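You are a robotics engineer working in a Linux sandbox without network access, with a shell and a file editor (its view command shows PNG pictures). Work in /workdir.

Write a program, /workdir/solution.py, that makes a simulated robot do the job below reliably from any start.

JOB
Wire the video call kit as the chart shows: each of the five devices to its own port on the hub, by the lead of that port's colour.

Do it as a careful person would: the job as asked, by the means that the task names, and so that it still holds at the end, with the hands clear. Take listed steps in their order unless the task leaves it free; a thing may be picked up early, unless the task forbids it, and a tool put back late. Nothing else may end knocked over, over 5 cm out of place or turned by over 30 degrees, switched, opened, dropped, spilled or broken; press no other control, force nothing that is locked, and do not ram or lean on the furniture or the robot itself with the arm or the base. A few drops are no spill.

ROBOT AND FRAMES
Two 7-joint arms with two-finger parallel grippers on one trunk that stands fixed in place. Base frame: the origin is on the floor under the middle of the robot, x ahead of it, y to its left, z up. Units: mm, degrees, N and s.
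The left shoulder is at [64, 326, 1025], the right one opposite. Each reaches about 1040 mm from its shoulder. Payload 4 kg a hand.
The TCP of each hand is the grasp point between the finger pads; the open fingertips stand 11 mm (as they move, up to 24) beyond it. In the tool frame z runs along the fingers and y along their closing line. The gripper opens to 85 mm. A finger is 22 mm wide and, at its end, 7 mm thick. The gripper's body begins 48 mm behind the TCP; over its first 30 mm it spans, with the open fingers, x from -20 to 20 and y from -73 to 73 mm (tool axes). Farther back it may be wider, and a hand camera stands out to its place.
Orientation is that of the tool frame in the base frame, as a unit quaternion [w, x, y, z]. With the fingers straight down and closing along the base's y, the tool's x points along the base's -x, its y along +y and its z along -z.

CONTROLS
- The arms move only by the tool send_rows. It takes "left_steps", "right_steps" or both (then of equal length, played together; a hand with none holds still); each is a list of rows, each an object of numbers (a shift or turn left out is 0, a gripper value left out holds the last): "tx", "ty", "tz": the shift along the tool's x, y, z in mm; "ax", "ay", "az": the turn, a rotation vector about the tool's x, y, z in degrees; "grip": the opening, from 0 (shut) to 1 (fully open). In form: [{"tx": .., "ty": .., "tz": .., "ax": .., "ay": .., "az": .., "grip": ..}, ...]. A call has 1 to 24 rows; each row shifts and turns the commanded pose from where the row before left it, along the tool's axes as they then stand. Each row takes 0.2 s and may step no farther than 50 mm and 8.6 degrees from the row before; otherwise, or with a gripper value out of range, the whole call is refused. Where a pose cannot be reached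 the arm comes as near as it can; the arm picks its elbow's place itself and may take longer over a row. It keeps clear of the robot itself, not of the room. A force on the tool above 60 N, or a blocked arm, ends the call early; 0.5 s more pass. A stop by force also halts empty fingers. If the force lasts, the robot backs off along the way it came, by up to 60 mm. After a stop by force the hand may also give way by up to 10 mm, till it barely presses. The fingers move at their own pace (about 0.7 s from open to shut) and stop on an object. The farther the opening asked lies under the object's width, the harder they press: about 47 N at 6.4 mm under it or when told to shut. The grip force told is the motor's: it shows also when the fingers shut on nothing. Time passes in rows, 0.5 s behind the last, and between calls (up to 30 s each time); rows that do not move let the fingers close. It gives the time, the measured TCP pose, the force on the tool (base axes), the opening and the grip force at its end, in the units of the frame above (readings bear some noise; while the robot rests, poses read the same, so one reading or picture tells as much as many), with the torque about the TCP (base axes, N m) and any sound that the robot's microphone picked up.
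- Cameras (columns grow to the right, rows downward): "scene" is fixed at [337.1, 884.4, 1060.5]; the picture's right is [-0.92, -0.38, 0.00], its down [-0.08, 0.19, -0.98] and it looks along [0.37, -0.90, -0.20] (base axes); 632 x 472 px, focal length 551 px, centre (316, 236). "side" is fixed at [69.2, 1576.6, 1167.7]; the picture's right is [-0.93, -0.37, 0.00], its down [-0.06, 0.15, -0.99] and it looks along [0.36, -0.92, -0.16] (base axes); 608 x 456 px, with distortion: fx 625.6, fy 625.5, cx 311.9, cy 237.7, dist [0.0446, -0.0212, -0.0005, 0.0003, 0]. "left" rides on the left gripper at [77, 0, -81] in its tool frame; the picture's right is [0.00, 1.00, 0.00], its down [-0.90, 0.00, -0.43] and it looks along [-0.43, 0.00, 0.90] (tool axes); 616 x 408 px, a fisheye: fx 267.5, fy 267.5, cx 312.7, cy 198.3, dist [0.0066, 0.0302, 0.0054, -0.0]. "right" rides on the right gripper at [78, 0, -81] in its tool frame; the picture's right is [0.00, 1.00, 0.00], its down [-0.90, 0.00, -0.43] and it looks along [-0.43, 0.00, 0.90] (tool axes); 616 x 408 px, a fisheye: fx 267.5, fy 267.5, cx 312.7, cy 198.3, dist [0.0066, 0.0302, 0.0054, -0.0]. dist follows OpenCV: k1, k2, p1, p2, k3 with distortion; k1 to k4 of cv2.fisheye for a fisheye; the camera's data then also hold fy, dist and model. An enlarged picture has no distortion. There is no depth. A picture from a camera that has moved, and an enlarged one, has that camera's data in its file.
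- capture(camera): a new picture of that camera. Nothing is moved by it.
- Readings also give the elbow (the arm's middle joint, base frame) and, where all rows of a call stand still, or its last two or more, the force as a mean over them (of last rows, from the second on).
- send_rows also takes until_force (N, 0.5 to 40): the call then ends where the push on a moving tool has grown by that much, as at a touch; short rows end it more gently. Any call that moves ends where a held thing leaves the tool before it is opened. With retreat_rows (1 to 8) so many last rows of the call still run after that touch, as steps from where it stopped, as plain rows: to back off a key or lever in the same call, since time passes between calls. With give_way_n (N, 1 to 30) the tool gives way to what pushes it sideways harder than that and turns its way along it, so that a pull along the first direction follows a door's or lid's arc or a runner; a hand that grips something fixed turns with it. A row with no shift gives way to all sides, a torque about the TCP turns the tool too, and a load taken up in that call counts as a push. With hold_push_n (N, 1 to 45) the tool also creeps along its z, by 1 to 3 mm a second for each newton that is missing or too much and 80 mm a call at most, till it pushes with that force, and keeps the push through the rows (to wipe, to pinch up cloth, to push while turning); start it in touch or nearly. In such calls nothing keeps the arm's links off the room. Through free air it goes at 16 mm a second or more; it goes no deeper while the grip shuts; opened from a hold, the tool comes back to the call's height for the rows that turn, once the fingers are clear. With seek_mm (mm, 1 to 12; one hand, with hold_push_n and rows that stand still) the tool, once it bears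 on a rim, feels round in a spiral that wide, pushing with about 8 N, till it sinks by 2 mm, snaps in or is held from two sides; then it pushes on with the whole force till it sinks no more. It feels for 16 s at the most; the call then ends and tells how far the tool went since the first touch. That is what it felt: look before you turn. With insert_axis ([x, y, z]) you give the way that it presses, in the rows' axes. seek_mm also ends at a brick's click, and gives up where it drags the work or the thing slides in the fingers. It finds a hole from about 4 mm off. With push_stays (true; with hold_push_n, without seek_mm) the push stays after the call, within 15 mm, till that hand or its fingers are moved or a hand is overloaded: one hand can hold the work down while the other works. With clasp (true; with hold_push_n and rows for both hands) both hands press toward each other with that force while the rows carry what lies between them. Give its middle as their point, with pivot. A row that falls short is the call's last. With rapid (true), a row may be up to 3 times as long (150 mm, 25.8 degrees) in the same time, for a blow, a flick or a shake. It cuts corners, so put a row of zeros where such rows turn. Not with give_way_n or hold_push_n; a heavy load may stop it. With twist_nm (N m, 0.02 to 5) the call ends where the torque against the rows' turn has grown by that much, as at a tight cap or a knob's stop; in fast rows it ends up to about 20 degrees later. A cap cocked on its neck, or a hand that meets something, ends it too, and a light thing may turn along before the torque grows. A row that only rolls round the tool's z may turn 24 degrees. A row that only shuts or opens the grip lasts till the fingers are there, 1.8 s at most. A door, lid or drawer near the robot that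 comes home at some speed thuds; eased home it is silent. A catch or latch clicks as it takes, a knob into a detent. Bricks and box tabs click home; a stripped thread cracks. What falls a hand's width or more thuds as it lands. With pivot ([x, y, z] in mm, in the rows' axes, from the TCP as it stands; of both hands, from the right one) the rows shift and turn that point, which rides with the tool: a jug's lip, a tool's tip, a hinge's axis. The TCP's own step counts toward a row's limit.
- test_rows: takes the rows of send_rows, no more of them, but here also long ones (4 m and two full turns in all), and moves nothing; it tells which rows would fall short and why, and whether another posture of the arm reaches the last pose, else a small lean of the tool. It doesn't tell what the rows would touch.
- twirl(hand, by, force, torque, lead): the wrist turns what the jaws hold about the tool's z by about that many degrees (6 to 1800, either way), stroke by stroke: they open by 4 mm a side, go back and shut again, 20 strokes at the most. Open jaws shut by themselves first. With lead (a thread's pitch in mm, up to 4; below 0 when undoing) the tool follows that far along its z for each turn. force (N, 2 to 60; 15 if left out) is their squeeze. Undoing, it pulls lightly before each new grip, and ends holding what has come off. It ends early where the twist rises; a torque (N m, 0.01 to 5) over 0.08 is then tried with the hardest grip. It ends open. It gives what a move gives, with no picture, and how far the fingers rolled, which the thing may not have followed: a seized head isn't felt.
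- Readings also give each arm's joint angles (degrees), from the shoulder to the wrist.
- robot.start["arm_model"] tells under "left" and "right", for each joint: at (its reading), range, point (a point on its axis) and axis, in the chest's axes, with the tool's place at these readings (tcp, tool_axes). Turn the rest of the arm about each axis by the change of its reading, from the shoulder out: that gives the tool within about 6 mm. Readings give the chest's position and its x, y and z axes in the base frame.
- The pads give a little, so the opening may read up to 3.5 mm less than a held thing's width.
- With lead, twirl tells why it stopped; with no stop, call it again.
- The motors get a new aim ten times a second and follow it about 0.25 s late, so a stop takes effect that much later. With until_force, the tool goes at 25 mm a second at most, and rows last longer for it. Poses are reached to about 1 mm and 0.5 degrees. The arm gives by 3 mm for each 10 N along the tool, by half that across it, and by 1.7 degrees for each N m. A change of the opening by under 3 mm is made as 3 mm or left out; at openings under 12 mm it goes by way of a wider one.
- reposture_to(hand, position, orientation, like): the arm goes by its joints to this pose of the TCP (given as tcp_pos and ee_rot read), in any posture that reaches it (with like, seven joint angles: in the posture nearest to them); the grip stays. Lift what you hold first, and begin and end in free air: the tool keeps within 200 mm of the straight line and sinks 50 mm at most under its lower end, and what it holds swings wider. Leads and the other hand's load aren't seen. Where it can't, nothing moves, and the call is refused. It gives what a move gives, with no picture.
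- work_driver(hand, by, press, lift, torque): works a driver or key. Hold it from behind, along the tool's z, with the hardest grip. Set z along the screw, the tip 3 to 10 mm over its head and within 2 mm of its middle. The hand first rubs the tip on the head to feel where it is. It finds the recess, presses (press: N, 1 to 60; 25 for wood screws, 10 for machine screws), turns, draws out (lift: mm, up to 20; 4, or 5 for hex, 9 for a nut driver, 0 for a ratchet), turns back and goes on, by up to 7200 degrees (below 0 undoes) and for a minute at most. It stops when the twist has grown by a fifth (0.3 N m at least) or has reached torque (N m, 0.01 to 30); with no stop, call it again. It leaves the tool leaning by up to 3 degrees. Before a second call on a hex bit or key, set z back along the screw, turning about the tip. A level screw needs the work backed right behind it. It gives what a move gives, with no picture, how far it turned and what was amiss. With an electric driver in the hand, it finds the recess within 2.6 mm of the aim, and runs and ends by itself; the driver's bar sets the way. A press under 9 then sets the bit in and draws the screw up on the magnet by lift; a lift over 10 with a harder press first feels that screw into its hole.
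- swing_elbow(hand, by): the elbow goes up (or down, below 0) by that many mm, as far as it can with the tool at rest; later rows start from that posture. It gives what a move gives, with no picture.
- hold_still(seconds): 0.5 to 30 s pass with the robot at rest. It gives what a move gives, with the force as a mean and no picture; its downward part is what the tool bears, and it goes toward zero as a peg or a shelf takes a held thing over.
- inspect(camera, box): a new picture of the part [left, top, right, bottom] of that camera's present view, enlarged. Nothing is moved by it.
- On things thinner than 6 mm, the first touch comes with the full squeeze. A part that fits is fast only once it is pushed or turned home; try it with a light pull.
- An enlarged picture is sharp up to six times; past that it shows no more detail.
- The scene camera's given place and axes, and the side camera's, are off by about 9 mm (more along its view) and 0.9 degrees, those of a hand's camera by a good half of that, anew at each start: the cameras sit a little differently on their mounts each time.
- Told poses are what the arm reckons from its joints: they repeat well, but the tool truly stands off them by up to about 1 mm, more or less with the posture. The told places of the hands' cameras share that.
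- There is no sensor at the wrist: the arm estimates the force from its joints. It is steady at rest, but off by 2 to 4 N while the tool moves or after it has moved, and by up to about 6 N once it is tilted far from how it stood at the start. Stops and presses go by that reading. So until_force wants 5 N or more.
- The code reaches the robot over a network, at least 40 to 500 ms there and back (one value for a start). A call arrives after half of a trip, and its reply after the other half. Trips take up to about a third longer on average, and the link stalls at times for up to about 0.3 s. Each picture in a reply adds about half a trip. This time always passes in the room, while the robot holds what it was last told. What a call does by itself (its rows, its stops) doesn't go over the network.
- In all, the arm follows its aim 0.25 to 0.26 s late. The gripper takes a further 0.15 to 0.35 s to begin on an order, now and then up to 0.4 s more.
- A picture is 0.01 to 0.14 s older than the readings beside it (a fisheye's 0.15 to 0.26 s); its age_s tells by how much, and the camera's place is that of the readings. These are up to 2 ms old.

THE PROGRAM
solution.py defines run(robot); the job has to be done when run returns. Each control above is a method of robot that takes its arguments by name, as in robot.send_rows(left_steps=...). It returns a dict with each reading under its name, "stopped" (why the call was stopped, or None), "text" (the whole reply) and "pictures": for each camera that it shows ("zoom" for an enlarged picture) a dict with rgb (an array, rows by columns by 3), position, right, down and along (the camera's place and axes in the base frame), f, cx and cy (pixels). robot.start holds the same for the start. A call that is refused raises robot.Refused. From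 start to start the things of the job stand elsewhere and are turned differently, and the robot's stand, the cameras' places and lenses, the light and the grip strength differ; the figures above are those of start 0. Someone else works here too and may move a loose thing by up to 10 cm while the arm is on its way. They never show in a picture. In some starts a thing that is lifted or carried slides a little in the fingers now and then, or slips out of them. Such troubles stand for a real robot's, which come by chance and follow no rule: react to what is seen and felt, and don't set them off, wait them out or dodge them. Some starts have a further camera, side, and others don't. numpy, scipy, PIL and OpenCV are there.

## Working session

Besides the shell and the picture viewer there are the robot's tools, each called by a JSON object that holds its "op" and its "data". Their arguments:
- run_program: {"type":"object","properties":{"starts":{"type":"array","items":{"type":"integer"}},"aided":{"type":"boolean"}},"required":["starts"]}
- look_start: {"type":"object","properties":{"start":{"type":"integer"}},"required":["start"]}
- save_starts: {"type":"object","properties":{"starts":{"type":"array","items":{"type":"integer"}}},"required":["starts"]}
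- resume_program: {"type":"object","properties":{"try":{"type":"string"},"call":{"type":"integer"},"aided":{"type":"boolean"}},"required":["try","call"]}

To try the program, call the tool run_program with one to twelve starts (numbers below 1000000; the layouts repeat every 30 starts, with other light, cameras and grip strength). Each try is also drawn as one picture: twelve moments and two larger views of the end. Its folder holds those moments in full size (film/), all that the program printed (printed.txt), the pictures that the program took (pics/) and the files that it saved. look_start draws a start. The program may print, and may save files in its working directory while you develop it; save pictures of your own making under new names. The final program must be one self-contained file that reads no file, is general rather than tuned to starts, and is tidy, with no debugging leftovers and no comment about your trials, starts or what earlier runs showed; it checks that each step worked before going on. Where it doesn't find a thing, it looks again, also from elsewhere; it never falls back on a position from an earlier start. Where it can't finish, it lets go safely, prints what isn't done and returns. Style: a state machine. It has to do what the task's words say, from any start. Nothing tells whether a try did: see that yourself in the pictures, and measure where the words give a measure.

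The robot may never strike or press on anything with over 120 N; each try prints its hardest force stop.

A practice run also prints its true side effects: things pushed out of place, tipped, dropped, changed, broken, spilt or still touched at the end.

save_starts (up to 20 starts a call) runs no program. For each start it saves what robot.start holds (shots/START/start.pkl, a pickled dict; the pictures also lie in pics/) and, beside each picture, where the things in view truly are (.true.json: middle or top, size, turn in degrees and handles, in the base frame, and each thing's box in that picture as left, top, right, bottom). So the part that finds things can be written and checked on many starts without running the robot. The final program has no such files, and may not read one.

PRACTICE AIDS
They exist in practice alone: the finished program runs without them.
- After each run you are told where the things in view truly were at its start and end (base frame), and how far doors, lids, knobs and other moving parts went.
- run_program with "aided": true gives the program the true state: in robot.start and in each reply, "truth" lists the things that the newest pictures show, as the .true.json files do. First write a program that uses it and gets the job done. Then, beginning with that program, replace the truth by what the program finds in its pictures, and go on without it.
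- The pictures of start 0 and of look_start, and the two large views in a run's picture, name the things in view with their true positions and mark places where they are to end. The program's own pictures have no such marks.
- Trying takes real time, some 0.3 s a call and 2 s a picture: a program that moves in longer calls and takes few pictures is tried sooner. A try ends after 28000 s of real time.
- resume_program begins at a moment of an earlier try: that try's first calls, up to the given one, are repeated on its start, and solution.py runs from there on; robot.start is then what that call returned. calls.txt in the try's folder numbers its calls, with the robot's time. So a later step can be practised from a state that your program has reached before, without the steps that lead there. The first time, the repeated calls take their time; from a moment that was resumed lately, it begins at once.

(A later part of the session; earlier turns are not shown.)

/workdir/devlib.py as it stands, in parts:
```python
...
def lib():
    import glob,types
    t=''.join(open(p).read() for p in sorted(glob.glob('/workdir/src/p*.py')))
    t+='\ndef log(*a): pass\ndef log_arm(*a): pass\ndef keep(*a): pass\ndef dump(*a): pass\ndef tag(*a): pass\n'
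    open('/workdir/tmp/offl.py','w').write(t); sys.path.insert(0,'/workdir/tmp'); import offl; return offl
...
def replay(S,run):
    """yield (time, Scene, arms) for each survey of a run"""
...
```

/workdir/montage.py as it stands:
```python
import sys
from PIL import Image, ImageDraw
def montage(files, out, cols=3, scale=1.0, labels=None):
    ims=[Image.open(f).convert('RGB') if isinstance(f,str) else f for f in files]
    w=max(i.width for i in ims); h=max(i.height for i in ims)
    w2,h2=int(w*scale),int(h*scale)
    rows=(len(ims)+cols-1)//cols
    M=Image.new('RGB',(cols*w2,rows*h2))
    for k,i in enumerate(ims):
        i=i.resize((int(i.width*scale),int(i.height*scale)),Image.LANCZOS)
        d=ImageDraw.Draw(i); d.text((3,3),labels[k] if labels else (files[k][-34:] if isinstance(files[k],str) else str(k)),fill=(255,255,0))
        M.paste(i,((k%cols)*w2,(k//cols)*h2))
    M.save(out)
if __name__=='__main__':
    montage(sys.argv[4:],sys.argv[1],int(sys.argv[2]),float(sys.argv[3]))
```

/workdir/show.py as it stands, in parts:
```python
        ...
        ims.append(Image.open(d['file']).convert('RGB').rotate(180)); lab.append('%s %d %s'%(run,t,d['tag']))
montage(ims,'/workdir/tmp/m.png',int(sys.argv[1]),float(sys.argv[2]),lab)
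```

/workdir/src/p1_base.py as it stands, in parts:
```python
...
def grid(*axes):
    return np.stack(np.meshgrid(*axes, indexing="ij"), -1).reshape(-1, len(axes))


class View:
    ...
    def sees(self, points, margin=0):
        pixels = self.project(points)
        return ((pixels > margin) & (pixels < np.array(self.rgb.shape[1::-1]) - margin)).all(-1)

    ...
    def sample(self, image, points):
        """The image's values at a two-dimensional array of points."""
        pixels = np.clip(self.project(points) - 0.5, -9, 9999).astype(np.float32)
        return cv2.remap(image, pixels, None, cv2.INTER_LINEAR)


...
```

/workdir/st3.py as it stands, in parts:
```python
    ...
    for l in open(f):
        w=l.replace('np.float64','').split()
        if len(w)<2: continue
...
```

{"op": "run_program", "data": {"starts": [422,424,432,427,428,429,441,443,420,421,423,425]}}

```text
start 422: the program ran to its end; ended at 1392 s after 532 calls; force stops 0; side effects: none; picture: runs/026_start422/film.png
truly, at the start (base frame, mm): blue lead middle [667.0, 171.0, 742.0]; blue plug middle [638.0, 301.0, 745.0], turned 10.0 degrees; blue plug middle [681.0, 309.0, 745.0], turned 10.0 degrees; yellow lead middle [626.0, -281.0, 743.0]; yellow plug middle [588.0, -181.0, 747.0], turned 9.0 degrees; yellow plug middle [631.0, -174.0, 747.0], turned 9.0 degrees; green lead middle [588.0, -13.0, 743.0]; green plug middle [571.0, 102.0, 747.0], turned 4.0 degrees; green plug middle [615.0, 105.0, 747.0], turned 4.0 degrees; red lead middle [546.0, 348.0, 743.0]; red plug middle [583.0, 467.0, 746.0], turned -28.0 degrees; red plug middle [622.0, 447.0, 746.0], turned -28.0 degrees; white lead middle [678.0, -216.0, 773.0]; white plug middle [621.0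, -81.0, 746.0], turned 17.0 degrees; white plug middle [663.0, -68.0, 746.0], turned 17.0 degrees
truly, at the end (base frame, mm): blue lead middle [581.0, 312.0, 769.0]; blue plug middle [688.0, 448.0, 782.0], turned -86.0 degrees; blue plug middle [689.0, 154.0, 782.0], turned 89.0 degrees; yellow lead middle [600.0, 259.0, 771.0]; yellow plug middle [691.0, 198.0, 782.0], turned -90.0 degrees; yellow plug middle [690.0, 318.0, 782.0], turned -89.0 degrees; green lead middle [587.0, 15.0, 761.0]; green plug middle [691.0, 110.0, 782.0], turned -90.0 degrees; green plug middle [691.0, -90.0, 782.0], turned -91.0 degrees; red lead middle [584.0, -94.0, 761.0]; red plug middle [691.0, 22.0, 782.0], turned -90.0 degrees; red plug middle [692.0, -208.0, 782.0], turned -90.0 degrees; white lead middle [678.0, -213.0, 772.0]; white plug middle [633.0, -73.0, 746.0], turned 15.0 degrees; white plug middle [663.0, -68.0, 746.0], turned 17.0 degrees
Not done: 2 of the white lead's plugs are not in their ports.

start 424: the program ran to its end; ended at 1995 s after 707 calls; force stops 0; side effects: call yellow lead a on the floor; call yellow lead b on the floor; picture: runs/026_start424/film.png
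truly, at the start (base frame, mm): blue lead middle [598.0, 329.0, 742.0]; blue plug middle [640.0, 460.0, 745.0], turned -27.0 degrees; blue plug middle [679.0, 439.0, 745.0], turned -27.0 degrees; yellow lead middle [595.0, -201.0, 743.0]; yellow plug middle [540.0, -109.0, 747.0], turned 19.0 degrees; yellow plug middle [582.0, -96.0, 747.0], turned 19.0 degrees; green lead middle [563.0, 3.0, 743.0]; green plug middle [528.0, 118.0, 747.0], turned 6.0 degrees; green plug middle [572.0, 123.0, 747.0], turned 6.0 degrees; red lead middle [510.0, 269.0, 742.0]; red plug middle [523.0, 393.0, 746.0], turned -16.0 degrees; red plug middle [565.0, 381.0, 746.0], turned -16.0 degrees; white lead middle [572.0, -151.0, 747.0]; white plug middle [640.0, -13.0, 746.0], turned -30.0 degrees; white plug middle [678.0, -35.0, 746.0], turned -31.0 degrees
truly, at the end (base frame, mm): blue lead middle [602.0, 351.0, 761.0]; blue plug middle [689.0, 204.0, 782.0], turned -91.0 degrees; blue plug middle [689.0, 499.0, 782.0], turned -89.0 degrees; yellow lead middle [299.0, -34.0, 3.0]; yellow plug middle [410.0, 0.0, 7.0], turned -93.0 degrees; yellow plug middle [388.0, -66.0, 7.0], turned -75.0 degrees; green lead middle [587.0, 51.0, 766.0]; green plug middle [691.0, 159.0, 782.0], turned -89.0 degrees; green plug middle [691.0, -40.0, 782.0], turned -91.0 degrees; red lead middle [649.0, -50.0, 771.0]; red plug middle [691.0, 71.0, 782.0], turned -89.0 degrees; red plug middle [692.0, -158.0, 782.0], turned -90.0 degrees; white lead middle [578.0, -72.0, 767.0]; white plug middle [689.0, -285.0, 782.0], turned -90.0 degrees; white plug middle [689.0, 116.0, 782.0], turned 90.0 degrees
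Not done: 2 of the yellow lead's plugs are not in their ports.

start 432: the program ran to its end; ended at 1966 s after 674 calls; force stops 0; side effects: none; picture: runs/026_start432/film.png
truly, at the start (base frame, mm): blue lead middle [639.0, 277.0, 742.0]; blue plug middle [639.0, 417.0, 745.0], turned -18.0 degrees; blue plug middle [681.0, 403.0, 745.0], turned -19.0 degrees; yellow lead middle [535.0, -149.0, 743.0]; yellow plug middle [543.0, -42.0, 747.0], turned -16.0 degrees; yellow plug middle [585.0, -54.0, 747.0], turned -16.0 degrees; green lead middle [572.0, 71.0, 743.0]; green plug middle [556.0, 190.0, 747.0], turned -2.0 degrees; green plug middle [600.0, 188.0, 747.0], turned -5.0 degrees; red lead middle [643.0, 473.0, 743.0]; red plug middle [647.0, 565.0, 746.0], turned 29.0 degrees; red plug middle [685.0, 586.0, 746.0], turned 28.0 degrees; white lead middle [641.0, -53.0, 742.0]; white plug middle [611.0, 103.0, 746.0], turned 2.0 degrees; white plug middle [653.0, 106.0, 746.0], turned 4.0 degrees
truly, at the end (base frame, mm): blue lead middle [586.0, 405.0, 757.0]; blue plug middle [689.0, 254.0, 782.0], turned -91.0 degrees; blue plug middle [690.0, 550.0, 782.0], turned 90.0 degrees; yellow lead middle [590.0, 361.0, 775.0]; yellow plug middle [691.0, 418.0, 782.0], turned -90.0 degrees; yellow plug middle [692.0, 298.0, 782.0], turned -90.0 degrees; green lead middle [642.0, 84.0, 776.0]; green plug middle [691.0, 210.0, 782.0], turned 89.0 degrees; green plug middle [691.0, 9.0, 782.0], turned -89.0 degrees; red lead middle [589.0, 23.0, 769.0]; red plug middle [692.0, 122.0, 782.0], turned -90.0 degrees; red plug middle [692.0, -108.0, 782.0], turned -90.0 degrees; white lead middle [573.0, -29.0, 762.0]; white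 plug middle [688.0, 164.0, 782.0], turned -85.0 degrees; white plug middle [689.0, -235.0, 782.0], turned -91.0 degrees

start 427: the program ran to its end; ended at 1315 s after 492 calls; force stops 0; side effects: none; picture: runs/026_start427/film.png
truly, at the start (base frame, mm): blue lead middle [575.0, 308.0, 742.0]; blue plug middle [624.0, 436.0, 745.0], turned -30.0 degrees; blue plug middle [662.0, 413.0, 745.0], turned -30.0 degrees; yellow lead middle [593.0, -200.0, 743.0]; yellow plug middle [532.0, -112.0, 747.0], turned 23.0 degrees; yellow plug middle [572.0, -95.0, 747.0], turned 23.0 degrees; green lead middle [559.0, -1.0, 743.0]; green plug middle [515.0, 101.0, 747.0], turned 15.0 degrees; green plug middle [558.0, 112.0, 747.0], turned 15.0 degrees; red lead middle [637.0, 403.0, 746.0]; red plug middle [599.0, 520.0, 746.0], turned 7.0 degrees; red plug middle [642.0, 526.0, 746.0], turned 7.0 degrees; white lead middle [614.0, -30.0, 746.0]; white plug middle [620.0, 128.0, 746.0], turned -12.0 degrees; white plug middle [664.0, 119.0, 746.0], turned -12.0 degrees
truly, at the end (base frame, mm): blue lead middle [583.0, 354.0, 759.0]; blue plug middle [689.0, 204.0, 782.0], turned -90.0 degrees; blue plug middle [689.0, 499.0, 782.0], turned 91.0 degrees; yellow lead middle [590.0, 310.0, 772.0]; yellow plug middle [692.0, 368.0, 782.0], turned -90.0 degrees; yellow plug middle [691.0, 247.0, 782.0], turned -89.0 degrees; green lead middle [596.0, 43.0, 762.0]; green plug middle [691.0, 159.0, 782.0], turned -89.0 degrees; green plug middle [691.0, -41.0, 782.0], turned -88.0 degrees; red lead middle [584.0, -43.0, 764.0]; red plug middle [692.0, 72.0, 782.0], turned -90.0 degrees; red plug middle [691.0, -158.0, 782.0], turned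 -91.0 degrees; white lead middle [611.0, -68.0, 764.0]; white plug middle [689.0, 116.0, 782.0], turned -90.0 degrees; white plug middle [689.0, -285.0, 782.0], turned -91.0 degrees

start 428: the program ran to its end; ended at 1193 s after 486 calls; force stops 0; side effects: none; picture: runs/026_start428/film.png
truly, at the start (base frame, mm): blue lead middle [616.0, 143.0, 742.0]; blue plug middle [562.0, 272.0, 745.0], turned 1.0 degrees; blue plug middle [606.0, 273.0, 745.0], turned 1.0 degrees; yellow lead middle [563.0, -296.0, 743.0]; yellow plug middle [516.0, -200.0, 747.0], turned 14.0 degrees; yellow plug middle [558.0, -189.0, 747.0], turned 14.0 degrees; green lead middle [546.0, -60.0, 743.0]; green plug middle [564.0, 58.0, 747.0], turned -19.0 degrees; green plug middle [606.0, 43.0, 747.0], turned -19.0 degrees; red lead middle [678.0, 340.0, 748.0]; red plug middle [635.0, 443.0, 746.0], turned 33.0 degrees; red plug middle [671.0, 467.0, 746.0], turned 33.0 degrees; white lead middle [659.0, -189.0, 742.0]; white plug middle [640.0, -39.0, 746.0], turned 14.0 degrees; white plug middle [682.0, -28.0, 746.0], turned 14.0 degrees
truly, at the end (base frame, mm): blue lead middle [580.0, 244.0, 760.0]; blue plug middle [688.0, 398.0, 782.0], turned -85.0 degrees; blue plug middle [689.0, 104.0, 782.0], turned -91.0 degrees; yellow lead middle [591.0, 208.0, 765.0]; yellow plug middle [691.0, 268.0, 782.0], turned -90.0 degrees; yellow plug middle [691.0, 148.0, 782.0], turned -90.0 degrees; green lead middle [586.0, -39.0, 761.0]; green plug middle [691.0, 60.0, 782.0], turned -89.0 degrees; green plug middle [691.0, -140.0, 782.0], turned -91.0 degrees; red lead middle [586.0, -130.0, 766.0]; red plug middle [692.0, -28.0, 782.0],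 turned -89.0 degrees; red plug middle [691.0, -258.0, 781.0], turned -89.0 degrees; white lead middle [581.0, -185.0, 758.0]; white plug middle [689.0, -385.0, 782.0], turned -90.0 degrees; white plug middle [688.0, 16.0, 782.0], turned 91.0 degrees

start 429: the program ran to its end; ended at 1389 s after 521 calls; force stops 0; side effects: none; picture: runs/026_start429/film.png
truly, at the start (base frame, mm): blue lead middle [652.0, 188.0, 742.0]; blue plug middle [643.0, 318.0, 745.0], turned 7.0 degrees; blue plug middle [686.0, 323.0, 745.0], turned 7.0 degrees; yellow lead middle [625.0, -243.0, 743.0]; yellow plug middle [592.0, -141.0, 747.0], turned 6.0 degrees; yellow plug middle [635.0, -136.0, 747.0], turned 6.0 degrees; green lead middle [571.0, -42.0, 743.0]; green plug middle [590.0, 68.0, 747.0], turned -6.0 degrees; green plug middle [634.0, 63.0, 747.0], turned -6.0 degrees; red lead middle [501.0, 320.0, 742.0]; red plug middle [541.0, 439.0, 746.0], turned -29.0 degrees; red plug middle [579.0, 417.0, 746.0], turned -29.0 degrees; white lead middle [650.0, -170.0, 743.0]; white plug middle [614.0, -25.0, 746.0], turned 24.0 degrees; white plug middle [654.0, -7.0, 746.0], turned 24.0 degrees
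truly, at the end (base frame, mm): blue lead middle [581.0, 259.0, 759.0]; blue plug middle [690.0, 399.0, 782.0], turned -89.0 degrees; blue plug middle [689.0, 104.0, 782.0], turned -91.0 degrees; yellow lead middle [602.0, 209.0, 764.0]; yellow plug middle [691.0, 148.0, 782.0], turned -90.0 degrees; yellow plug middle [692.0, 267.0, 782.0], turned -89.0 degrees; green lead middle [589.0, -29.0, 766.0]; green plug middle [691.0, 59.0, 782.0], turned -89.0 degrees; green plug middle [691.0, -140.0, 782.0], turned -91.0 degrees; red lead middle [589.0, -147.0, 765.0]; red plug middle [691.0, -258.0, 782.0], turned 92.0 degrees; red plug middle [692.0, -28.0, 782.0], turned -90.0 degrees; white lead middle [576.0, -175.0, 767.0]; white plug middle [689.0, 16.0, 782.0], turned -89.0 degrees; white plug middle [689.0, -385.0, 782.0], turned 90.0 degrees

start 441: the program ran to its end; ended at 1307 s after 584 calls; force stops 0; side effects: none; picture: runs/026_start441/film.png
truly, at the start (base frame, mm): blue lead middle [622.0, 200.0, 742.0]; blue plug middle [641.0, 303.0, 745.0], turned 7.0 degrees; blue plug middle [685.0, 308.0, 745.0], turned 7.0 degrees; yellow lead middle [563.0, -289.0, 743.0]; yellow plug middle [537.0, -185.0, 747.0], turned 2.0 degrees; yellow plug middle [581.0, -184.0, 747.0], turned 2.0 degrees; green lead middle [610.0, -19.0, 743.0]; green plug middle [595.0, 96.0, 747.0], turned 4.0 degrees; green plug middle [639.0, 99.0, 747.0], turned 4.0 degrees; red lead middle [632.0, 375.0, 743.0]; red plug middle [621.0, 472.0, 746.0], turned 31.0 degrees; red plug middle [659.0, 495.0, 746.0], turned 31.0 degrees; white lead middle [647.0, -199.0, 742.0]; white plug middle [638.0, -40.0, 746.0], turned -5.0 degrees; white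 plug middle [682.0, -44.0, 746.0], turned -5.0 degrees
truly, at the end (base frame, mm): blue lead middle [617.0, 307.0, 764.0]; blue plug middle [689.0, 154.0, 782.0], turned -90.0 degrees; blue plug middle [689.0, 449.0, 782.0], turned 92.0 degrees; yellow lead middle [601.0, 259.0, 769.0]; yellow plug middle [691.0, 198.0, 782.0], turned -91.0 degrees; yellow plug middle [692.0, 318.0, 782.0], turned -90.0 degrees; green lead middle [600.0, 9.0, 765.0]; green plug middle [691.0, 109.0, 782.0], turned -90.0 degrees; green plug middle [691.0, -90.0, 782.0], turned -91.0 degrees; red lead middle [589.0, -79.0, 763.0]; red plug middle [692.0, 22.0, 782.0], turned -90.0 degrees; red plug middle [692.0, -208.0, 782.0], turned -90.0 degrees; white lead middle [598.0, -133.0, 763.0]; white plug middle [689.0, -335.0, 782.0], turned -91.0 degrees; white plug middle [689.0, 66.0, 782.0], turned -89.0 degrees

start 443: the program ran to its end; ended at 1511 s after 524 calls; force stops 0; side effects: none; picture: runs/026_start443/film.png
truly, at the start (base frame, mm): blue lead middle [600.0, 420.0, 742.0]; blue plug middle [648.0, 551.0, 745.0], turned -36.0 degrees; blue plug middle [684.0, 525.0, 746.0], turned -36.0 degrees; yellow lead middle [546.0, -145.0, 743.0]; yellow plug middle [509.0, -44.0, 747.0], turned 8.0 degrees; yellow plug middle [552.0, -38.0, 747.0], turned 8.0 degrees; green lead middle [646.0, 87.0, 743.0]; green plug middle [584.0, 189.0, 747.0], turned 21.0 degrees; green plug middle [625.0, 205.0, 747.0], turned 21.0 degrees; red lead middle [508.0, 364.0, 742.0]; red plug middle [546.0, 483.0, 746.0], turned -28.0 degrees; red plug middle [585.0, 463.0, 746.0], turned -28.0 degrees; white lead middle [676.0, -39.0, 743.0]; white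 plug middle [639.0, 104.0, 746.0], turned 28.0 degrees; white plug middle [678.0, 124.0, 746.0], turned 28.0 degrees
truly, at the end (base frame, mm): blue lead middle [601.0, 404.0, 763.0]; blue plug middle [689.0, 255.0, 781.0], turned -94.0 degrees; blue plug middle [690.0, 550.0, 782.0], turned -90.0 degrees; yellow lead middle [603.0, 358.0, 762.0]; yellow plug middle [692.0, 298.0, 782.0], turned -90.0 degrees; yellow plug middle [691.0, 417.0, 782.0], turned -89.0 degrees; green lead middle [601.0, 91.0, 778.0]; green plug middle [692.0, 209.0, 782.0], turned 90.0 degrees; green plug middle [691.0, 10.0, 782.0], turned -92.0 degrees; red lead middle [596.0, -22.0, 796.0]; red plug middle [692.0, 122.0, 782.0], turned -90.0 degrees; red plug middle [690.0, -108.0, 782.0], turned -90.0 degrees; white lead middle [579.0, -29.0, 760.0]; white plug middle [689.0, 166.0, 782.0], turned 90.0 degrees; white plug middle [688.0, -235.0, 781.0], turned -90.0 degrees

start 420: the program ran to its end; ended at 1512 s after 571 calls; force stops 0; side effects: none; picture: runs/026_start420/film.png
truly, at the start (base frame, mm): blue lead middle [642.0, 183.0, 742.0]; blue plug middle [645.0, 305.0, 745.0], turned -7.0 degrees; blue plug middle [689.0, 299.0, 745.0], turned -8.0 degrees; yellow lead middle [606.0, -246.0, 744.0]; yellow plug middle [540.0, -161.0, 747.0], turned 28.0 degrees; yellow plug middle [577.0, -143.0, 747.0], turned 24.0 degrees; green lead middle [547.0, -9.0, 743.0]; green plug middle [568.0, 108.0, 747.0], turned -21.0 degrees; green plug middle [609.0, 93.0, 747.0], turned -21.0 degrees; red lead middle [543.0, 193.0, 743.0]; red plug middle [551.0, 314.0, 746.0], turned -6.0 degrees; red plug middle [595.0, 309.0, 746.0], turned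 -6.0 degrees; white lead middle [652.0, -173.0, 743.0]; white plug middle [641.0, -6.0, 746.0], turned -6.0 degrees; white plug middle [682.0, -24.0, 746.0], turned 0.0 degrees
truly, at the end (base frame, mm): blue lead middle [618.0, 310.0, 763.0]; blue plug middle [689.0, 154.0, 782.0], turned -91.0 degrees; blue plug middle [689.0, 450.0, 782.0], turned -89.0 degrees; yellow lead middle [592.0, 258.0, 762.0]; yellow plug middle [692.0, 318.0, 782.0], turned -90.0 degrees; yellow plug middle [691.0, 198.0, 782.0], turned -90.0 degrees; green lead middle [587.0, 11.0, 760.0]; green plug middle [691.0, 109.0, 782.0], turned -89.0 degrees; green plug middle [691.0, -90.0, 782.0], turned -91.0 degrees; red lead middle [612.0, -95.0, 776.0]; red plug middle [692.0, 21.0, 782.0], turned -89.0 degrees; red plug middle [692.0, -208.0, 782.0], turned -90.0 degrees; white lead middle [599.0, -136.0, 764.0]; white plug middle [689.0, -335.0, 782.0], turned -91.0 degrees; white plug middle [689.0, 65.0, 782.0], turned -89.0 degrees

start 421: the program ran to its end; ended at 2490 s after 860 calls; force stops 0; side effects: none; picture: runs/026_start421/film.png
truly, at the start (base frame, mm): blue lead middle [643.0, 320.0, 742.0]; blue plug middle [617.0, 455.0, 745.0], turned 2.0 degrees; blue plug middle [661.0, 456.0, 745.0], turned 2.0 degrees; yellow lead middle [569.0, -207.0, 743.0]; yellow plug middle [545.0, -103.0, 747.0], turned 1.0 degrees; yellow plug middle [589.0, -102.0, 747.0], turned 1.0 degrees; green lead middle [495.0, 92.0, 742.0]; green plug middle [530.0, 207.0, 747.0], turned -28.0 degrees; green plug middle [570.0, 187.0, 747.0], turned -28.0 degrees; red lead middle [533.0, 248.0, 743.0]; red plug middle [531.0, 373.0, 746.0], turned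 -10.0 degrees; red plug middle [574.0, 365.0, 746.0], turned -10.0 degrees; white lead middle [660.0, -156.0, 742.0]; white plug middle [616.0, -12.0, 746.0], turned 26.0 degrees; white plug middle [656.0, 7.0, 746.0], turned 26.0 degrees
truly, at the end (base frame, mm): blue lead middle [604.0, 313.0, 759.0]; blue plug middle [689.0, 204.0, 782.0], turned -92.0 degrees; blue plug middle [689.0, 499.0, 782.0], turned 92.0 degrees; yellow lead middle [600.0, 305.0, 767.0]; yellow plug middle [692.0, 368.0, 782.0], turned 90.0 degrees; yellow plug middle [692.0, 248.0, 782.0], turned -90.0 degrees; green lead middle [625.0, 50.0, 771.0]; green plug middle [691.0, 159.0, 782.0], turned -89.0 degrees; green plug middle [691.0, -40.0, 782.0], turned -90.0 degrees; red lead middle [593.0, -41.0, 767.0]; red plug middle [692.0, -158.0, 782.0], turned -90.0 degrees; red plug middle [692.0, 72.0, 782.0], turned -90.0 degrees; white lead middle [609.0, -86.0, 758.0]; white plug middle [689.0, -285.0, 782.0], turned -91.0 degrees; white plug middle [689.0, 115.0, 782.0], turned -89.0 degrees

start 423: the program ran to its end; ended at 1724 s after 598 calls; force stops 0; side effects: none; picture: runs/026_start423/film.png
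truly, at the start (base frame, mm): blue lead middle [663.0, 275.0, 742.0]; blue plug middle [644.0, 408.0, 745.0], turned 6.0 degrees; blue plug middle [688.0, 412.0, 745.0], turned 6.0 degrees; yellow lead middle [564.0, -200.0, 745.0]; yellow plug middle [548.0, -93.0, 747.0], turned -2.0 degrees; yellow plug middle [585.0, -98.0, 747.0], turned 0.0 degrees; green lead middle [536.0, 70.0, 743.0]; green plug middle [543.0, 190.0, 747.0], turned -14.0 degrees; green plug middle [586.0, 179.0, 747.0], turned -14.0 degrees; red lead middle [586.0, 469.0, 743.0]; red plug middle [634.0, 585.0, 746.0], turned -33.0 degrees; red plug middle [671.0, 561.0, 746.0], turned -33.0 degrees; white lead middle [585.0, -103.0, 742.0]; white plug middle [625.0, 52.0, 746.0], turned -22.0 degrees; white plug middle [666.0, 35.0, 746.0], turned -23.0 degrees
truly, at the end (base frame, mm): blue lead middle [583.0, 359.0, 770.0]; blue plug middle [690.0, 500.0, 782.0], turned -89.0 degrees; blue plug middle [689.0, 204.0, 781.0], turned 89.0 degrees; yellow lead middle [591.0, 299.0, 776.0]; yellow plug middle [692.0, 368.0, 782.0], turned -90.0 degrees; yellow plug middle [691.0, 247.0, 782.0], turned -90.0 degrees; green lead middle [624.0, 48.0, 772.0]; green plug middle [691.0, 159.0, 782.0], turned -89.0 degrees; green plug middle [691.0, -40.0, 782.0], turned -90.0 degrees; red lead middle [586.0, -43.0, 761.0]; red plug middle [692.0, 72.0, 782.0], turned -90.0 degrees; red plug middle [692.0, -158.0, 782.0], turned -90.0 degrees; white lead middle [626.0, -56.0, 777.0]; white plug middle [689.0, 116.0, 781.0], turned 90.0 degrees; white plug middle [689.0, -285.0, 782.0], turned 90.0 degrees

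start 425: the program ran to its end; ended at 1310 s after 492 calls; force stops 0; side effects: none; picture: runs/026_start425/film.png
truly, at the start (base frame, mm): blue lead middle [620.0, 220.0, 742.0]; blue plug middle [603.0, 357.0, 745.0], turned -2.0 degrees; blue plug middle [647.0, 355.0, 745.0], turned -2.0 degrees; yellow lead middle [556.0, -243.0, 743.0]; yellow plug middle [544.0, -136.0, 747.0], turned -6.0 degrees; yellow plug middle [588.0, -141.0, 747.0], turned -6.0 degrees; green lead middle [616.0, -24.0, 743.0]; green plug middle [575.0, 89.0, 747.0], turned 9.0 degrees; green plug middle [619.0, 96.0, 747.0], turned 9.0 degrees; red lead middle [577.0, 390.0, 743.0]; red plug middle [607.0, 510.0, 746.0], turned -21.0 degrees; red plug middle [648.0, 494.0, 746.0], turned -21.0 degrees; white lead middle [630.0, -193.0, 743.0]; white plug middle [620.0, -34.0, 747.0], turned -4.0 degrees; white plug middle [663.0, -36.0, 746.0], turned -4.0 degrees
truly, at the end (base frame, mm): blue lead middle [593.0, 302.0, 761.0]; blue plug middle [690.0, 450.0, 782.0], turned -90.0 degrees; blue plug middle [689.0, 154.0, 782.0], turned -91.0 degrees; yellow lead middle [591.0, 258.0, 764.0]; yellow plug middle [692.0, 318.0, 782.0], turned -90.0 degrees; yellow plug middle [691.0, 198.0, 782.0], turned -90.0 degrees; green lead middle [638.0, -8.0, 771.0]; green plug middle [691.0, 109.0, 782.0], turned -90.0 degrees; green plug middle [691.0, -90.0, 782.0], turned -91.0 degrees; red lead middle [584.0, -89.0, 765.0]; red plug middle [692.0, 22.0, 782.0], turned -90.0 degrees; red plug middle [692.0, -208.0, 782.0], turned -90.0 degrees; white lead middle [577.0, -135.0, 757.0]; white plug middle [689.0, -335.0, 782.0], turned -90.0 degrees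; white plug middle [689.0, 65.0, 782.0], turned 90.0 degrees
```

```bash
cd /workdir; ./py mv.py runs/026_* 2>/dev/null | head -0; ./py mv.py $(cd runs; ls -d 026_*) | cut -c1-220
```

```text
##### 026_start420 147g 256g 374b 575b 686w 
  914 l white [576 -24] -> 66 c(z9 p-9) w20.7 e1/1@18 e3/9@16 SEAT | 
  1077 l red [551 312] -> 21 w11.5 e5/21@-1 | 
  1219 replug l red [684 21] -> 21 w12.0 e5/14@18 SEAT | 1346r 
  1496 pull r yellow cord [596 -167] [580 33] [0 1] 78] cord742.5 w2.8 | 1632y 1798y 
##### 026_start421 140w 369w 501g 609g 726b 
  907 move l blue on side [550 485] [600 510] 90 -52] c(z10 p-1 side) w11.2 | 966b 
  1069 l red [531 371] -> 72 g14.7 w12.0 STOPPED lay | 1201r 
  1321 r red [646 135] -> -159 g45.6 BARRED82.0 | 
  1331 pull l red cord [517 12] [560 -13] [-0 -1] 178] cord742.6 w2.9 | 
  1456 pull l red cord [498 125] [560 -25] [-0 -1] 193] g10.3 cordNone | 
  1495 replug l red [690 72] -> 72 [560 -13] w12.0 POP e8/14@21 SEAT | 1681r 
  1779 l yellow [544 -104] -> 367 [620 282] g22.9 BARREDno | 
  1779 pull r yellow cord [545 -157] [559 -207] [0 1] 53] cord742.6 w2.9 | 
  1873 move r yellow [529 -209] [559 -159] 90 0] w16.0 | 
  1953 l yellow [559 -160] -> 248 [580 458] g16.7 BARREDno | 
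  1954 pull r yellow cord [558 -217] [579 -292] [0 1] 57] cord742.6 w2.9 | 
  2040 move r yellow [561 -277] [559 -177] 90 0] c(z10 p-6) w16.0 | 
  2122 l yellow [563 -181] -> 248 [580 458] BARREDno | 
  2122 pull r yellow cord [550 -235] [579 -310] [0 1] 57] cord742.6 w2.9 | 
  2210 move r yellow [583 -318] [559 -218] 90 0] c(z10 p-7) w16.0 | 
  2295 l yellow [566 -222] -> 248 [580 458] g21.1 BARREDno | 
  2296 move r yellow [565 -159] [560 41] 90 0] w16.0 | 2398y 2554y 
##### 026_start422 140g 241g 
  350 r white [620 -81] -> -336 [600 24] g16.7 BARRED41.6 | 
  364 pull r white cord [636 -135] [560 -110] [-0 1] 56] cordNone | 
  407 r white [621 -81] -> -336 [600 24] g22.8 BARRED130. | 425b 617b 
  723 r white [621 -81] -> -336 [620 24] g10.5 w0.0 | 775y 973y 1084r 1312r 
  1430 pull r white cord [648 -150] [580 -251] [-0 1] 79] cord742.4 BARREDNone | 
  1445 pull r white cord [649 -241] [580 -241] [-0 1] 169] cord742.4 BARREDNone | 
  1474 pull r white cord [648 -153] [580 -253] [-0 1] 82] cord742.4 BARREDNone | 
  1483 pull r white cord [648 -241] [580 -241] [-0 1] 168] cord742.4 BARREDNone | 
  1489 r white [632 -73] -> 66 [580 -344] g55.3 BARREDNone | 
  1527 pull r white cord [650 -174] [580 -249] [-0 1] 103] cord742.4 BARREDNone | 
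  1542 r white [632 -73] -> -336 [560 99] g42.2 BARREDNone | 
##### 026_start423 140g 
  247 r green [616 194] -> -40 w16.0 | 309g 436b 644b 
  746 move r yellow [585 -100] [560 99] 90 0] w16.0 | 835y 1022y 
  1125 l red [632 584] -> 72 [620 -213] w12.0 e8/10@14 e8/12@20 e8/15@32 SEAT | 1390r 
  1501 pull r white cord [592 -28] [600 -53] [-0 1] 87] cord742.4 w2.4 | 
  1615 r white [600 -72] -> 117 [580 -294] c(z10 p-7) w21.6 e0/1@22 e2/10@32 SEAT | 1924w 
##### 026_start424 142b 345b 466g 581g 684r 
  812 pull l red cord [556 290] [560 90] [0 1] 82] cord742.5 w3.1 | 928r 
  1044 move r yellow [582 -99] [580 76] 90 0] w16.0 | 
  1185 l yellow [580 72] -> 367 [560 232] g14.2 c(z10 p-1 side) | 
  1200 pull l yellow cord [535 -2] [560 198] [0 1] 87] cord742.5 w2.8 | 
  1332 move r yellow on side [533 99] [560 249] 30 52] c(z12 p-1 side) w14.0 | 
  1435 r white [598 -29] -> -286 [580 74] g12.8 w0.0 | 
  1511 l yellow [546 252] -> 367 [580 207] c(z11 p-7 side) | 
  1523 pull r white cord [545 -18] [580 -93] [-0 -1] 64] cord742.5 w2.8 | 
  1634 l yellow [516 193] -> 367 [580 207] c(z11 p9 side) | 
  1645 r white [595 -27] -> -286 [580 74] w20.7 THUD e4/10@18 SEAT | 
  1875 replug r white [689 -285] -> -286 [580 74] w21.3 POP SHORT STOPPED lay | 2116w 2243w 
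##### 026_start425 126b 245b 
  362 l yellow [543 -140] -> 318 [560 183] BARREDno | 367g 475g 593y 783y 887w 1120w 1232r 1493r 
##### 026_start427 123g 238g 
  345 l yellow [532 -114] -> 248 [560 433] g11.2 BARREDno | 348b 558b 662y 851y 968w 1118w 1247r 1507r 
##### 026_start428 149g 253g 350b 450b 552y 733y 818w 1043w 1150r 1404r 
##### 026_start429 145w 400w 506r 733r 
  842 l blue [642 318] -> 104 [580 389] w17.7 THUD LOST | 893g 1007g 1106b 1302b 1420y 1610y 
##### 026_start432 152g 284g 
  397 r white [610 104] -> 166 [560 -269] g12.4 w20.7 STOPPED lay | 551y 742y 
  841 l red [648 563] -> 122 [560 -213] w10.9 LOST | 
  899 pull r white cord [583 -5] [580 -30] [-0 1] 91] cord742.6 w2.7 | 997w 1271w 
  1391 l red [652 565] -> 122 [600 -63] w10.9 THUD LOST | 
  1459 l red [658 580] -> 122 [600 -63] w11.6 SHORT STOPPED lay | 1663b 
  1870 pull l blue cord [510 418] [580 543] [-0 1] 48] cord752.3 w2.0 | 1965b 2063r 2182r 
##### 026_start441 134g 231g 324b 512b 600y 
  783 l yellow [594 268] -> 318 g28.0 BARRED43.7 | 
  794 pull l yellow cord [602 202] [580 402] [-0 1] 66] cordNone | 823y 
  944 pull r white cord [632 -123] [580 -148] [-0 1] 82] cord742.7 w2.8 | 1029w 1223w 1349r 
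  1598 pull r red cord [552 -173] [560 -273] [0 -1] 74] cord742.7 w2.8 | 1672r 
##### 026_start443 157g 289g 419y 614y 720r 940r 1056b 1244b 
  1366 pull r white cord [583 -24] [580 -149] [0 1] 177] cord742.8 w2.7 STOPPED lay | 
  1497 r white [596 68] -> 166 [580 -244] w21.1 e1/1@8 e1/1@11 e1/10@33 SEAT | 1785w 
```

```bash
cd /workdir && cat > scene.py <<'EOF'
# scene.py RUN t1,t2 : top-down mosaic of the survey before each time
from devlib import *
S=lib()
ims=[];lab=[]
for a in sys.argv[1:]:
    run,ts=a.split(':'); ts=[int(t) for t in ts.split(',')]
    prev=None; R=[]
    for t,sc,arms in replay(S,run): R.append((t,sc))
    for T in ts:
        t,sc=[r for r in R if r[0]<=T][-1]; sc=sc()
        xs=np.arange(760,420,-1.); ys=np.arange(720,-520,-1.)
        P=S.grid(xs,ys,[744]).reshape(len(xs),len(ys),3)
        best=np.full(P.shape[:2],1e9); im=np.zeros(P.shape,np.uint8)
        for v in sc.views:
            d=np.linalg.norm(P-v.position,axis=2)+1e9*~v.sees(P,2)
            m=d<best; im[m]=v.sample(v.rgb,P)[m]; best=np.minimum(best,d)
        im=Image.fromarray(im); dr=ImageDraw.Draw(im)
        for y in range(-500,701,100): dr.text((720-y,328),str(y),fill='cyan')
        for p in sc.plugs:
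            u,v=720-p.position[1],760-p.position[0]; dr.ellipse([u-3,v-3,u+3,v+3],outline='magenta')
        ims.append(im); lab.append('%s %d'%(run,t))
montage(ims,'/workdir/tmp/m.png',1,1,lab)
EOF
./py scene.py 026_start424:1044,1435,1645,1875; W=170 ./dl 026_start424 1645 1790 | grep -vE "== " | head -30
```

```text
 1647  rows 6 l [456 134 1038] F [-0 0 -2] w 28 J [-5 37 -79 91 56 94 54] 
 1650  jump l [450 479 1039] F [-0 -1 -2] w 28 J [-85 34 -93 101 38 68 165] 
 1653  jump r [496 -121 1001] F [0 -1 0] w 14 J [-16 36 -77 98 -126 -69 -103] 
 1654  rows 3 r [494 -120 901] F [0 -0 1] w 32 J [-11 42 -67 108 -115 -58 -115] 
 1655  rows 3 r [547 -26 875] F [0 -0 0] w 32 J [5 52 -61 91 -112 -63 -114] 
 1656 close flat [593 -27 749] yaw -28 pitch 0 roll 7 [[1.0, 0.99], [0.83, 0.84]]
 1656 grip 33 [-9 0 24] tilt 15 lean -0 cost 11.7
 1657  rows 2 r [558 -20 836] F [0 -0 0] w 32 J [8 56 -57 88 -110 -63 -115] 
 1658  rows 4 r [571 -21 790] F [0 -0 1] w 32 J [8 61 -54 88 -106 -60 -117] 
 1664  rows 12 u6 r [579 -22 767] F [0 -1 2] w 33 J [9 63 -53 87 -104 -58 -117] STOP12 as much as was asked; the commanded pose now lies on the row's line, as far along a
 1664 touch True short -1.9
 1667  rows 1 r [578 -22 767] F [0 -1 1] w 32 J [9 63 -53 87 -104 -58 -117] 
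 1671  rows 1 r [578 -21 768] F [0 -0 2] w 20 J [9 63 -53 87 -104 -58 -117] 
 1671 width 20.7
 1672 held white [0.4, -0.4, -0.0, 0.5, 0.0, 0] tip [0 -0 -0] score 1.00 w 20.7
 1702  rows 24 u16 r [562 -19 1087] F [0 -1 -0] w 20 J [10 34 -63 82 -111 -78 -100] 
 1737  rows 24 u16 r [577 -21 1417] F [0 -0 -1] w 20 J [19 22 -62 56 -98 -84 -64] 
 1742  rows 3 u16 r [578 -21 1458] F [0 -1 1] w 20 J [20 22 -63 51 -94 -84 -58] ['heard: thud']
 1767  rows 24 u16 r [590 -33 1288] F [1 -0 1] w 20 J [6 19 -62 88 -92 -68 -88] 
```

View /workdir/tmp/m.png

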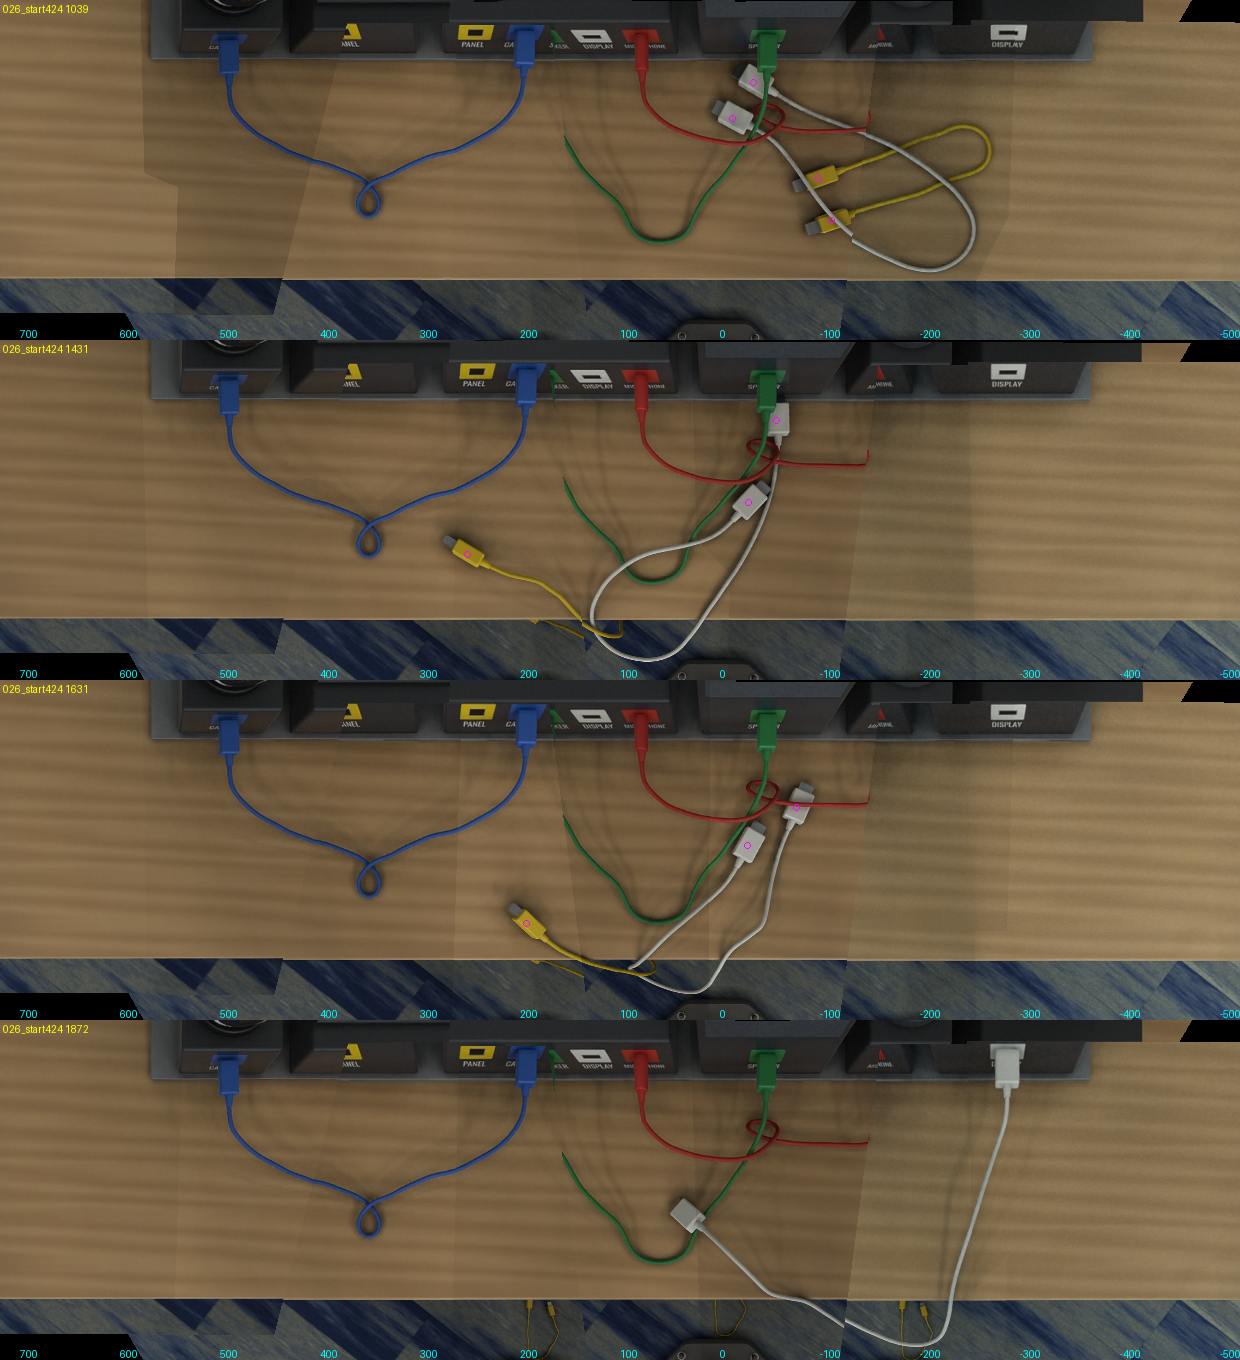

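```bash
cd /workdir && ./py scene.py 026_start422:140,350,723,1430; grep -E "plan" runs/026_start422/log.txt | awk '$1<430' | sed 's/np.float64//g; s/array//g; s/  */ /g' | cut -c1-140;  grep -E "plan" runs/026_start424/log.txt | awk '$1<1050' | sed 's/np.float64//g; s/array//g; s/  */ /g' | cut -c1-140
```

```text
 140 plan wire r green flat [615. 103.] -> -90 [] grip 0.1 cost 34.7
 140 plan wire l green flat [615. 103.] -> -90 [] grip 0.1 cost 39.2
 140 plan wire r white flat [621. -81.] -> 66 [([ 560., -344.])] grip 9.5 cost 43.6
 140 plan wire r green flat [571. 100.] -> -90 [([580., 195.])] grip 0.1 cost 46.9
 241 plan wire l green flat [566. 78.] -> 110 [] grip 0.1 cost -28.8
 241 plan wire r green flat [566. 78.] -> 110 [] grip 0.1 cost -23.9
 241 plan wire l blue flat [638. 302.] -> 450 [([580., 165.])] grip 4.7 cost 45.5
 241 plan wire l blue flat [638. 302.] -> 154 [([579., 539.])] grip 4.7 cost 47.4
 350 plan wire r white flat [620. -81.] -> -336 [([600., 24.])] grip 16.7 cost 32.5
 350 plan wire r white flat [620. -81.] -> 66 [([ 560., -344.])] grip 16.7 cost 34.7
 350 plan pull r white cord [ 636. -135.] -> None [([ 560., -110.]), ([-0., 1.]), 56] grip 3.5 cost 37.1
 350 plan wire l blue flat [638. 302.] -> 450 [([580., 165.])] grip 4.7 cost 40.7
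 364 plan pull r white cord [ 636. -135.] -> None [([ 560., -110.]), ([-0., 1.]), 56] grip 3.5 cost 37.1
 364 plan wire l blue flat [638. 302.] -> 450 [([580., 165.])] grip 4.7 cost 40.7
 364 plan wire l blue flat [638. 302.] -> 154 [([579., 539.])] grip 4.7 cost 42.7
 364 plan wire l red round [621. 445.] -> 22 [([ 560., -113.])] grip 0.1 cost 42.9
 407 plan wire r white flat [621. -81.] -> -336 [([600., 24.])] grip 22.8 cost 38.5
 407 plan wire r white flat [621. -81.] -> 66 [([ 560., -344.])] grip 22.8 cost 39.4
 407 plan wire l blue flat [638. 302.] -> 450 [([580., 165.])] grip 4.7 cost 40.9
 407 plan wire l blue flat [638. 302.] -> 154 [([579., 539.])] grip 4.7 cost 42.7
 425 plan wire l blue flat [638. 302.] -> 450 [([580., 165.])] grip 4.7 cost 40.9
 425 plan wire l red round [621. 445.] -> 22 [([ 560., -113.])] grip 0.1 cost 42.7
 425 plan wire l red round [582. 465.] -> 22 [([ 560., -113.])] grip 0.1 cost 42.7
 425 plan wire l blue flat [638. 302.] -> 154 [([579., 539.])] grip 4.7 cost 42.7
 142 plan wire l blue flat [641. 460.] -> 204 [([580., 489.])] grip 0.1 cost 31.4
 142 plan wire l red round [523. 391.] -> 71 [] grip 0.1 cost 36.1
 142 plan wire l green flat [528. 114.] -> 159 [] grip 0.1 cost 37.3
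 142 plan wire r green flat [572. 120.] -> -41 [] grip 0.1 cost 39.5
 345 plan wire l blue flat [544. 429.] -> 499 [] grip 8.5 cost -19.7
 345 plan wire l green flat [528. 115.] -> 159 [] grip 0.1 cost 37.7
 345 plan wire l red round [523. 391.] -> 71 [] grip 3.1 cost 39.0
 345 plan wire r green flat [572. 120.] -> -41 [] grip 0.1 cost 39.9
 466 plan wire l green flat [528. 115.] -> 159 [] grip 0.1 cost 37.5
 466 plan wire r green flat [572. 121.] -> -41 [] grip 0.1 cost 39.7
 466 plan wire l green flat [572. 121.] -> -41 [] grip 0.1 cost 41.8
 466 plan wire l red round [523. 391.] -> 71 [] grip 0.5 cost 46.3
 581 plan wire r green flat [656. 107.] -> -41 [] grip 1.4 cost -26.3
 581 plan wire l green flat [656. 107.] -> -41 [] grip 1.4 cost -24.2
 581 plan move r yellow flat [582. -99.] -> None [([580., 51.]), 90, 0] grip 0.1 cost 51.3
 581 plan wire r white flat [640. -12.] -> -286 [([580., 49.])] grip 0.1 cost 53.4
 684 plan wire l red round [523. 391.] -> 71 [] grip 0.5 cost 41.1
 684 plan wire r red round [523. 391.] -> 71 [] grip 5.2 cost 47.1
 684 plan pull r white cord [ 628. -142.] -> None [([600., 58.]), ([0., 1.]), 118] grip 0.0 cost 51.3
 684 plan pull r white cord [ 641. -106.] -> None [([600., 69.]), ([0., 1.]), 80] grip 3.5 cost 52.0
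 812 plan pull l red cord [556. 290.] -> None [([560., 90.]), ([0., 1.]), 82] grip 0.0 cost 15.9
 812 plan pull l red cord [559. 308.] -> None [([580., 183.]), ([0., 1.]), 64] grip 0.3 cost 24.9
 812 plan pull l red cord [562. 323.] -> None [([580., 198.]), ([0., 1.]), 49] grip 1.8 cost 25.5
 812 plan replug l red round [689. 71.] -> 71 [([560., -39.])] grip 0.2 cost 37.5
 928 plan wire r red round [553. 81.] -> -158 [] grip 1.6 cost -28.2
 928 plan wire l red round [553. 81.] -> -158 [] grip 6.5 cost -17.7
 928 plan move r yellow flat [ 582. -100.] -> None [([600., 75.]), 90, 0] grip 0.2 cost 40.2
 928 plan pull r yellow cord [ 558. -166.] -> None [([ 580., -316.]), ([0., 1.]), 57] grip 0.0 cost 44.9
 1044 plan move r yellow flat [582. -99.] -> None [([580., 76.]), 90, 0] grip 0.9 cost 38.1
 1044 plan wire l yellow flat [582. -99.] -> 367 [([560., 232.])] grip 25.1 cost 38.7
 1044 plan wire l yellow flat [582. -99.] -> 248 [([560., 433.])] grip 25.1 cost 40.5
 1044 plan pull l yellow cord [ 597. -139.] -> None [([580., 61.]), ([0., 1.]), 43] grip 3.8 cost 41.5
```

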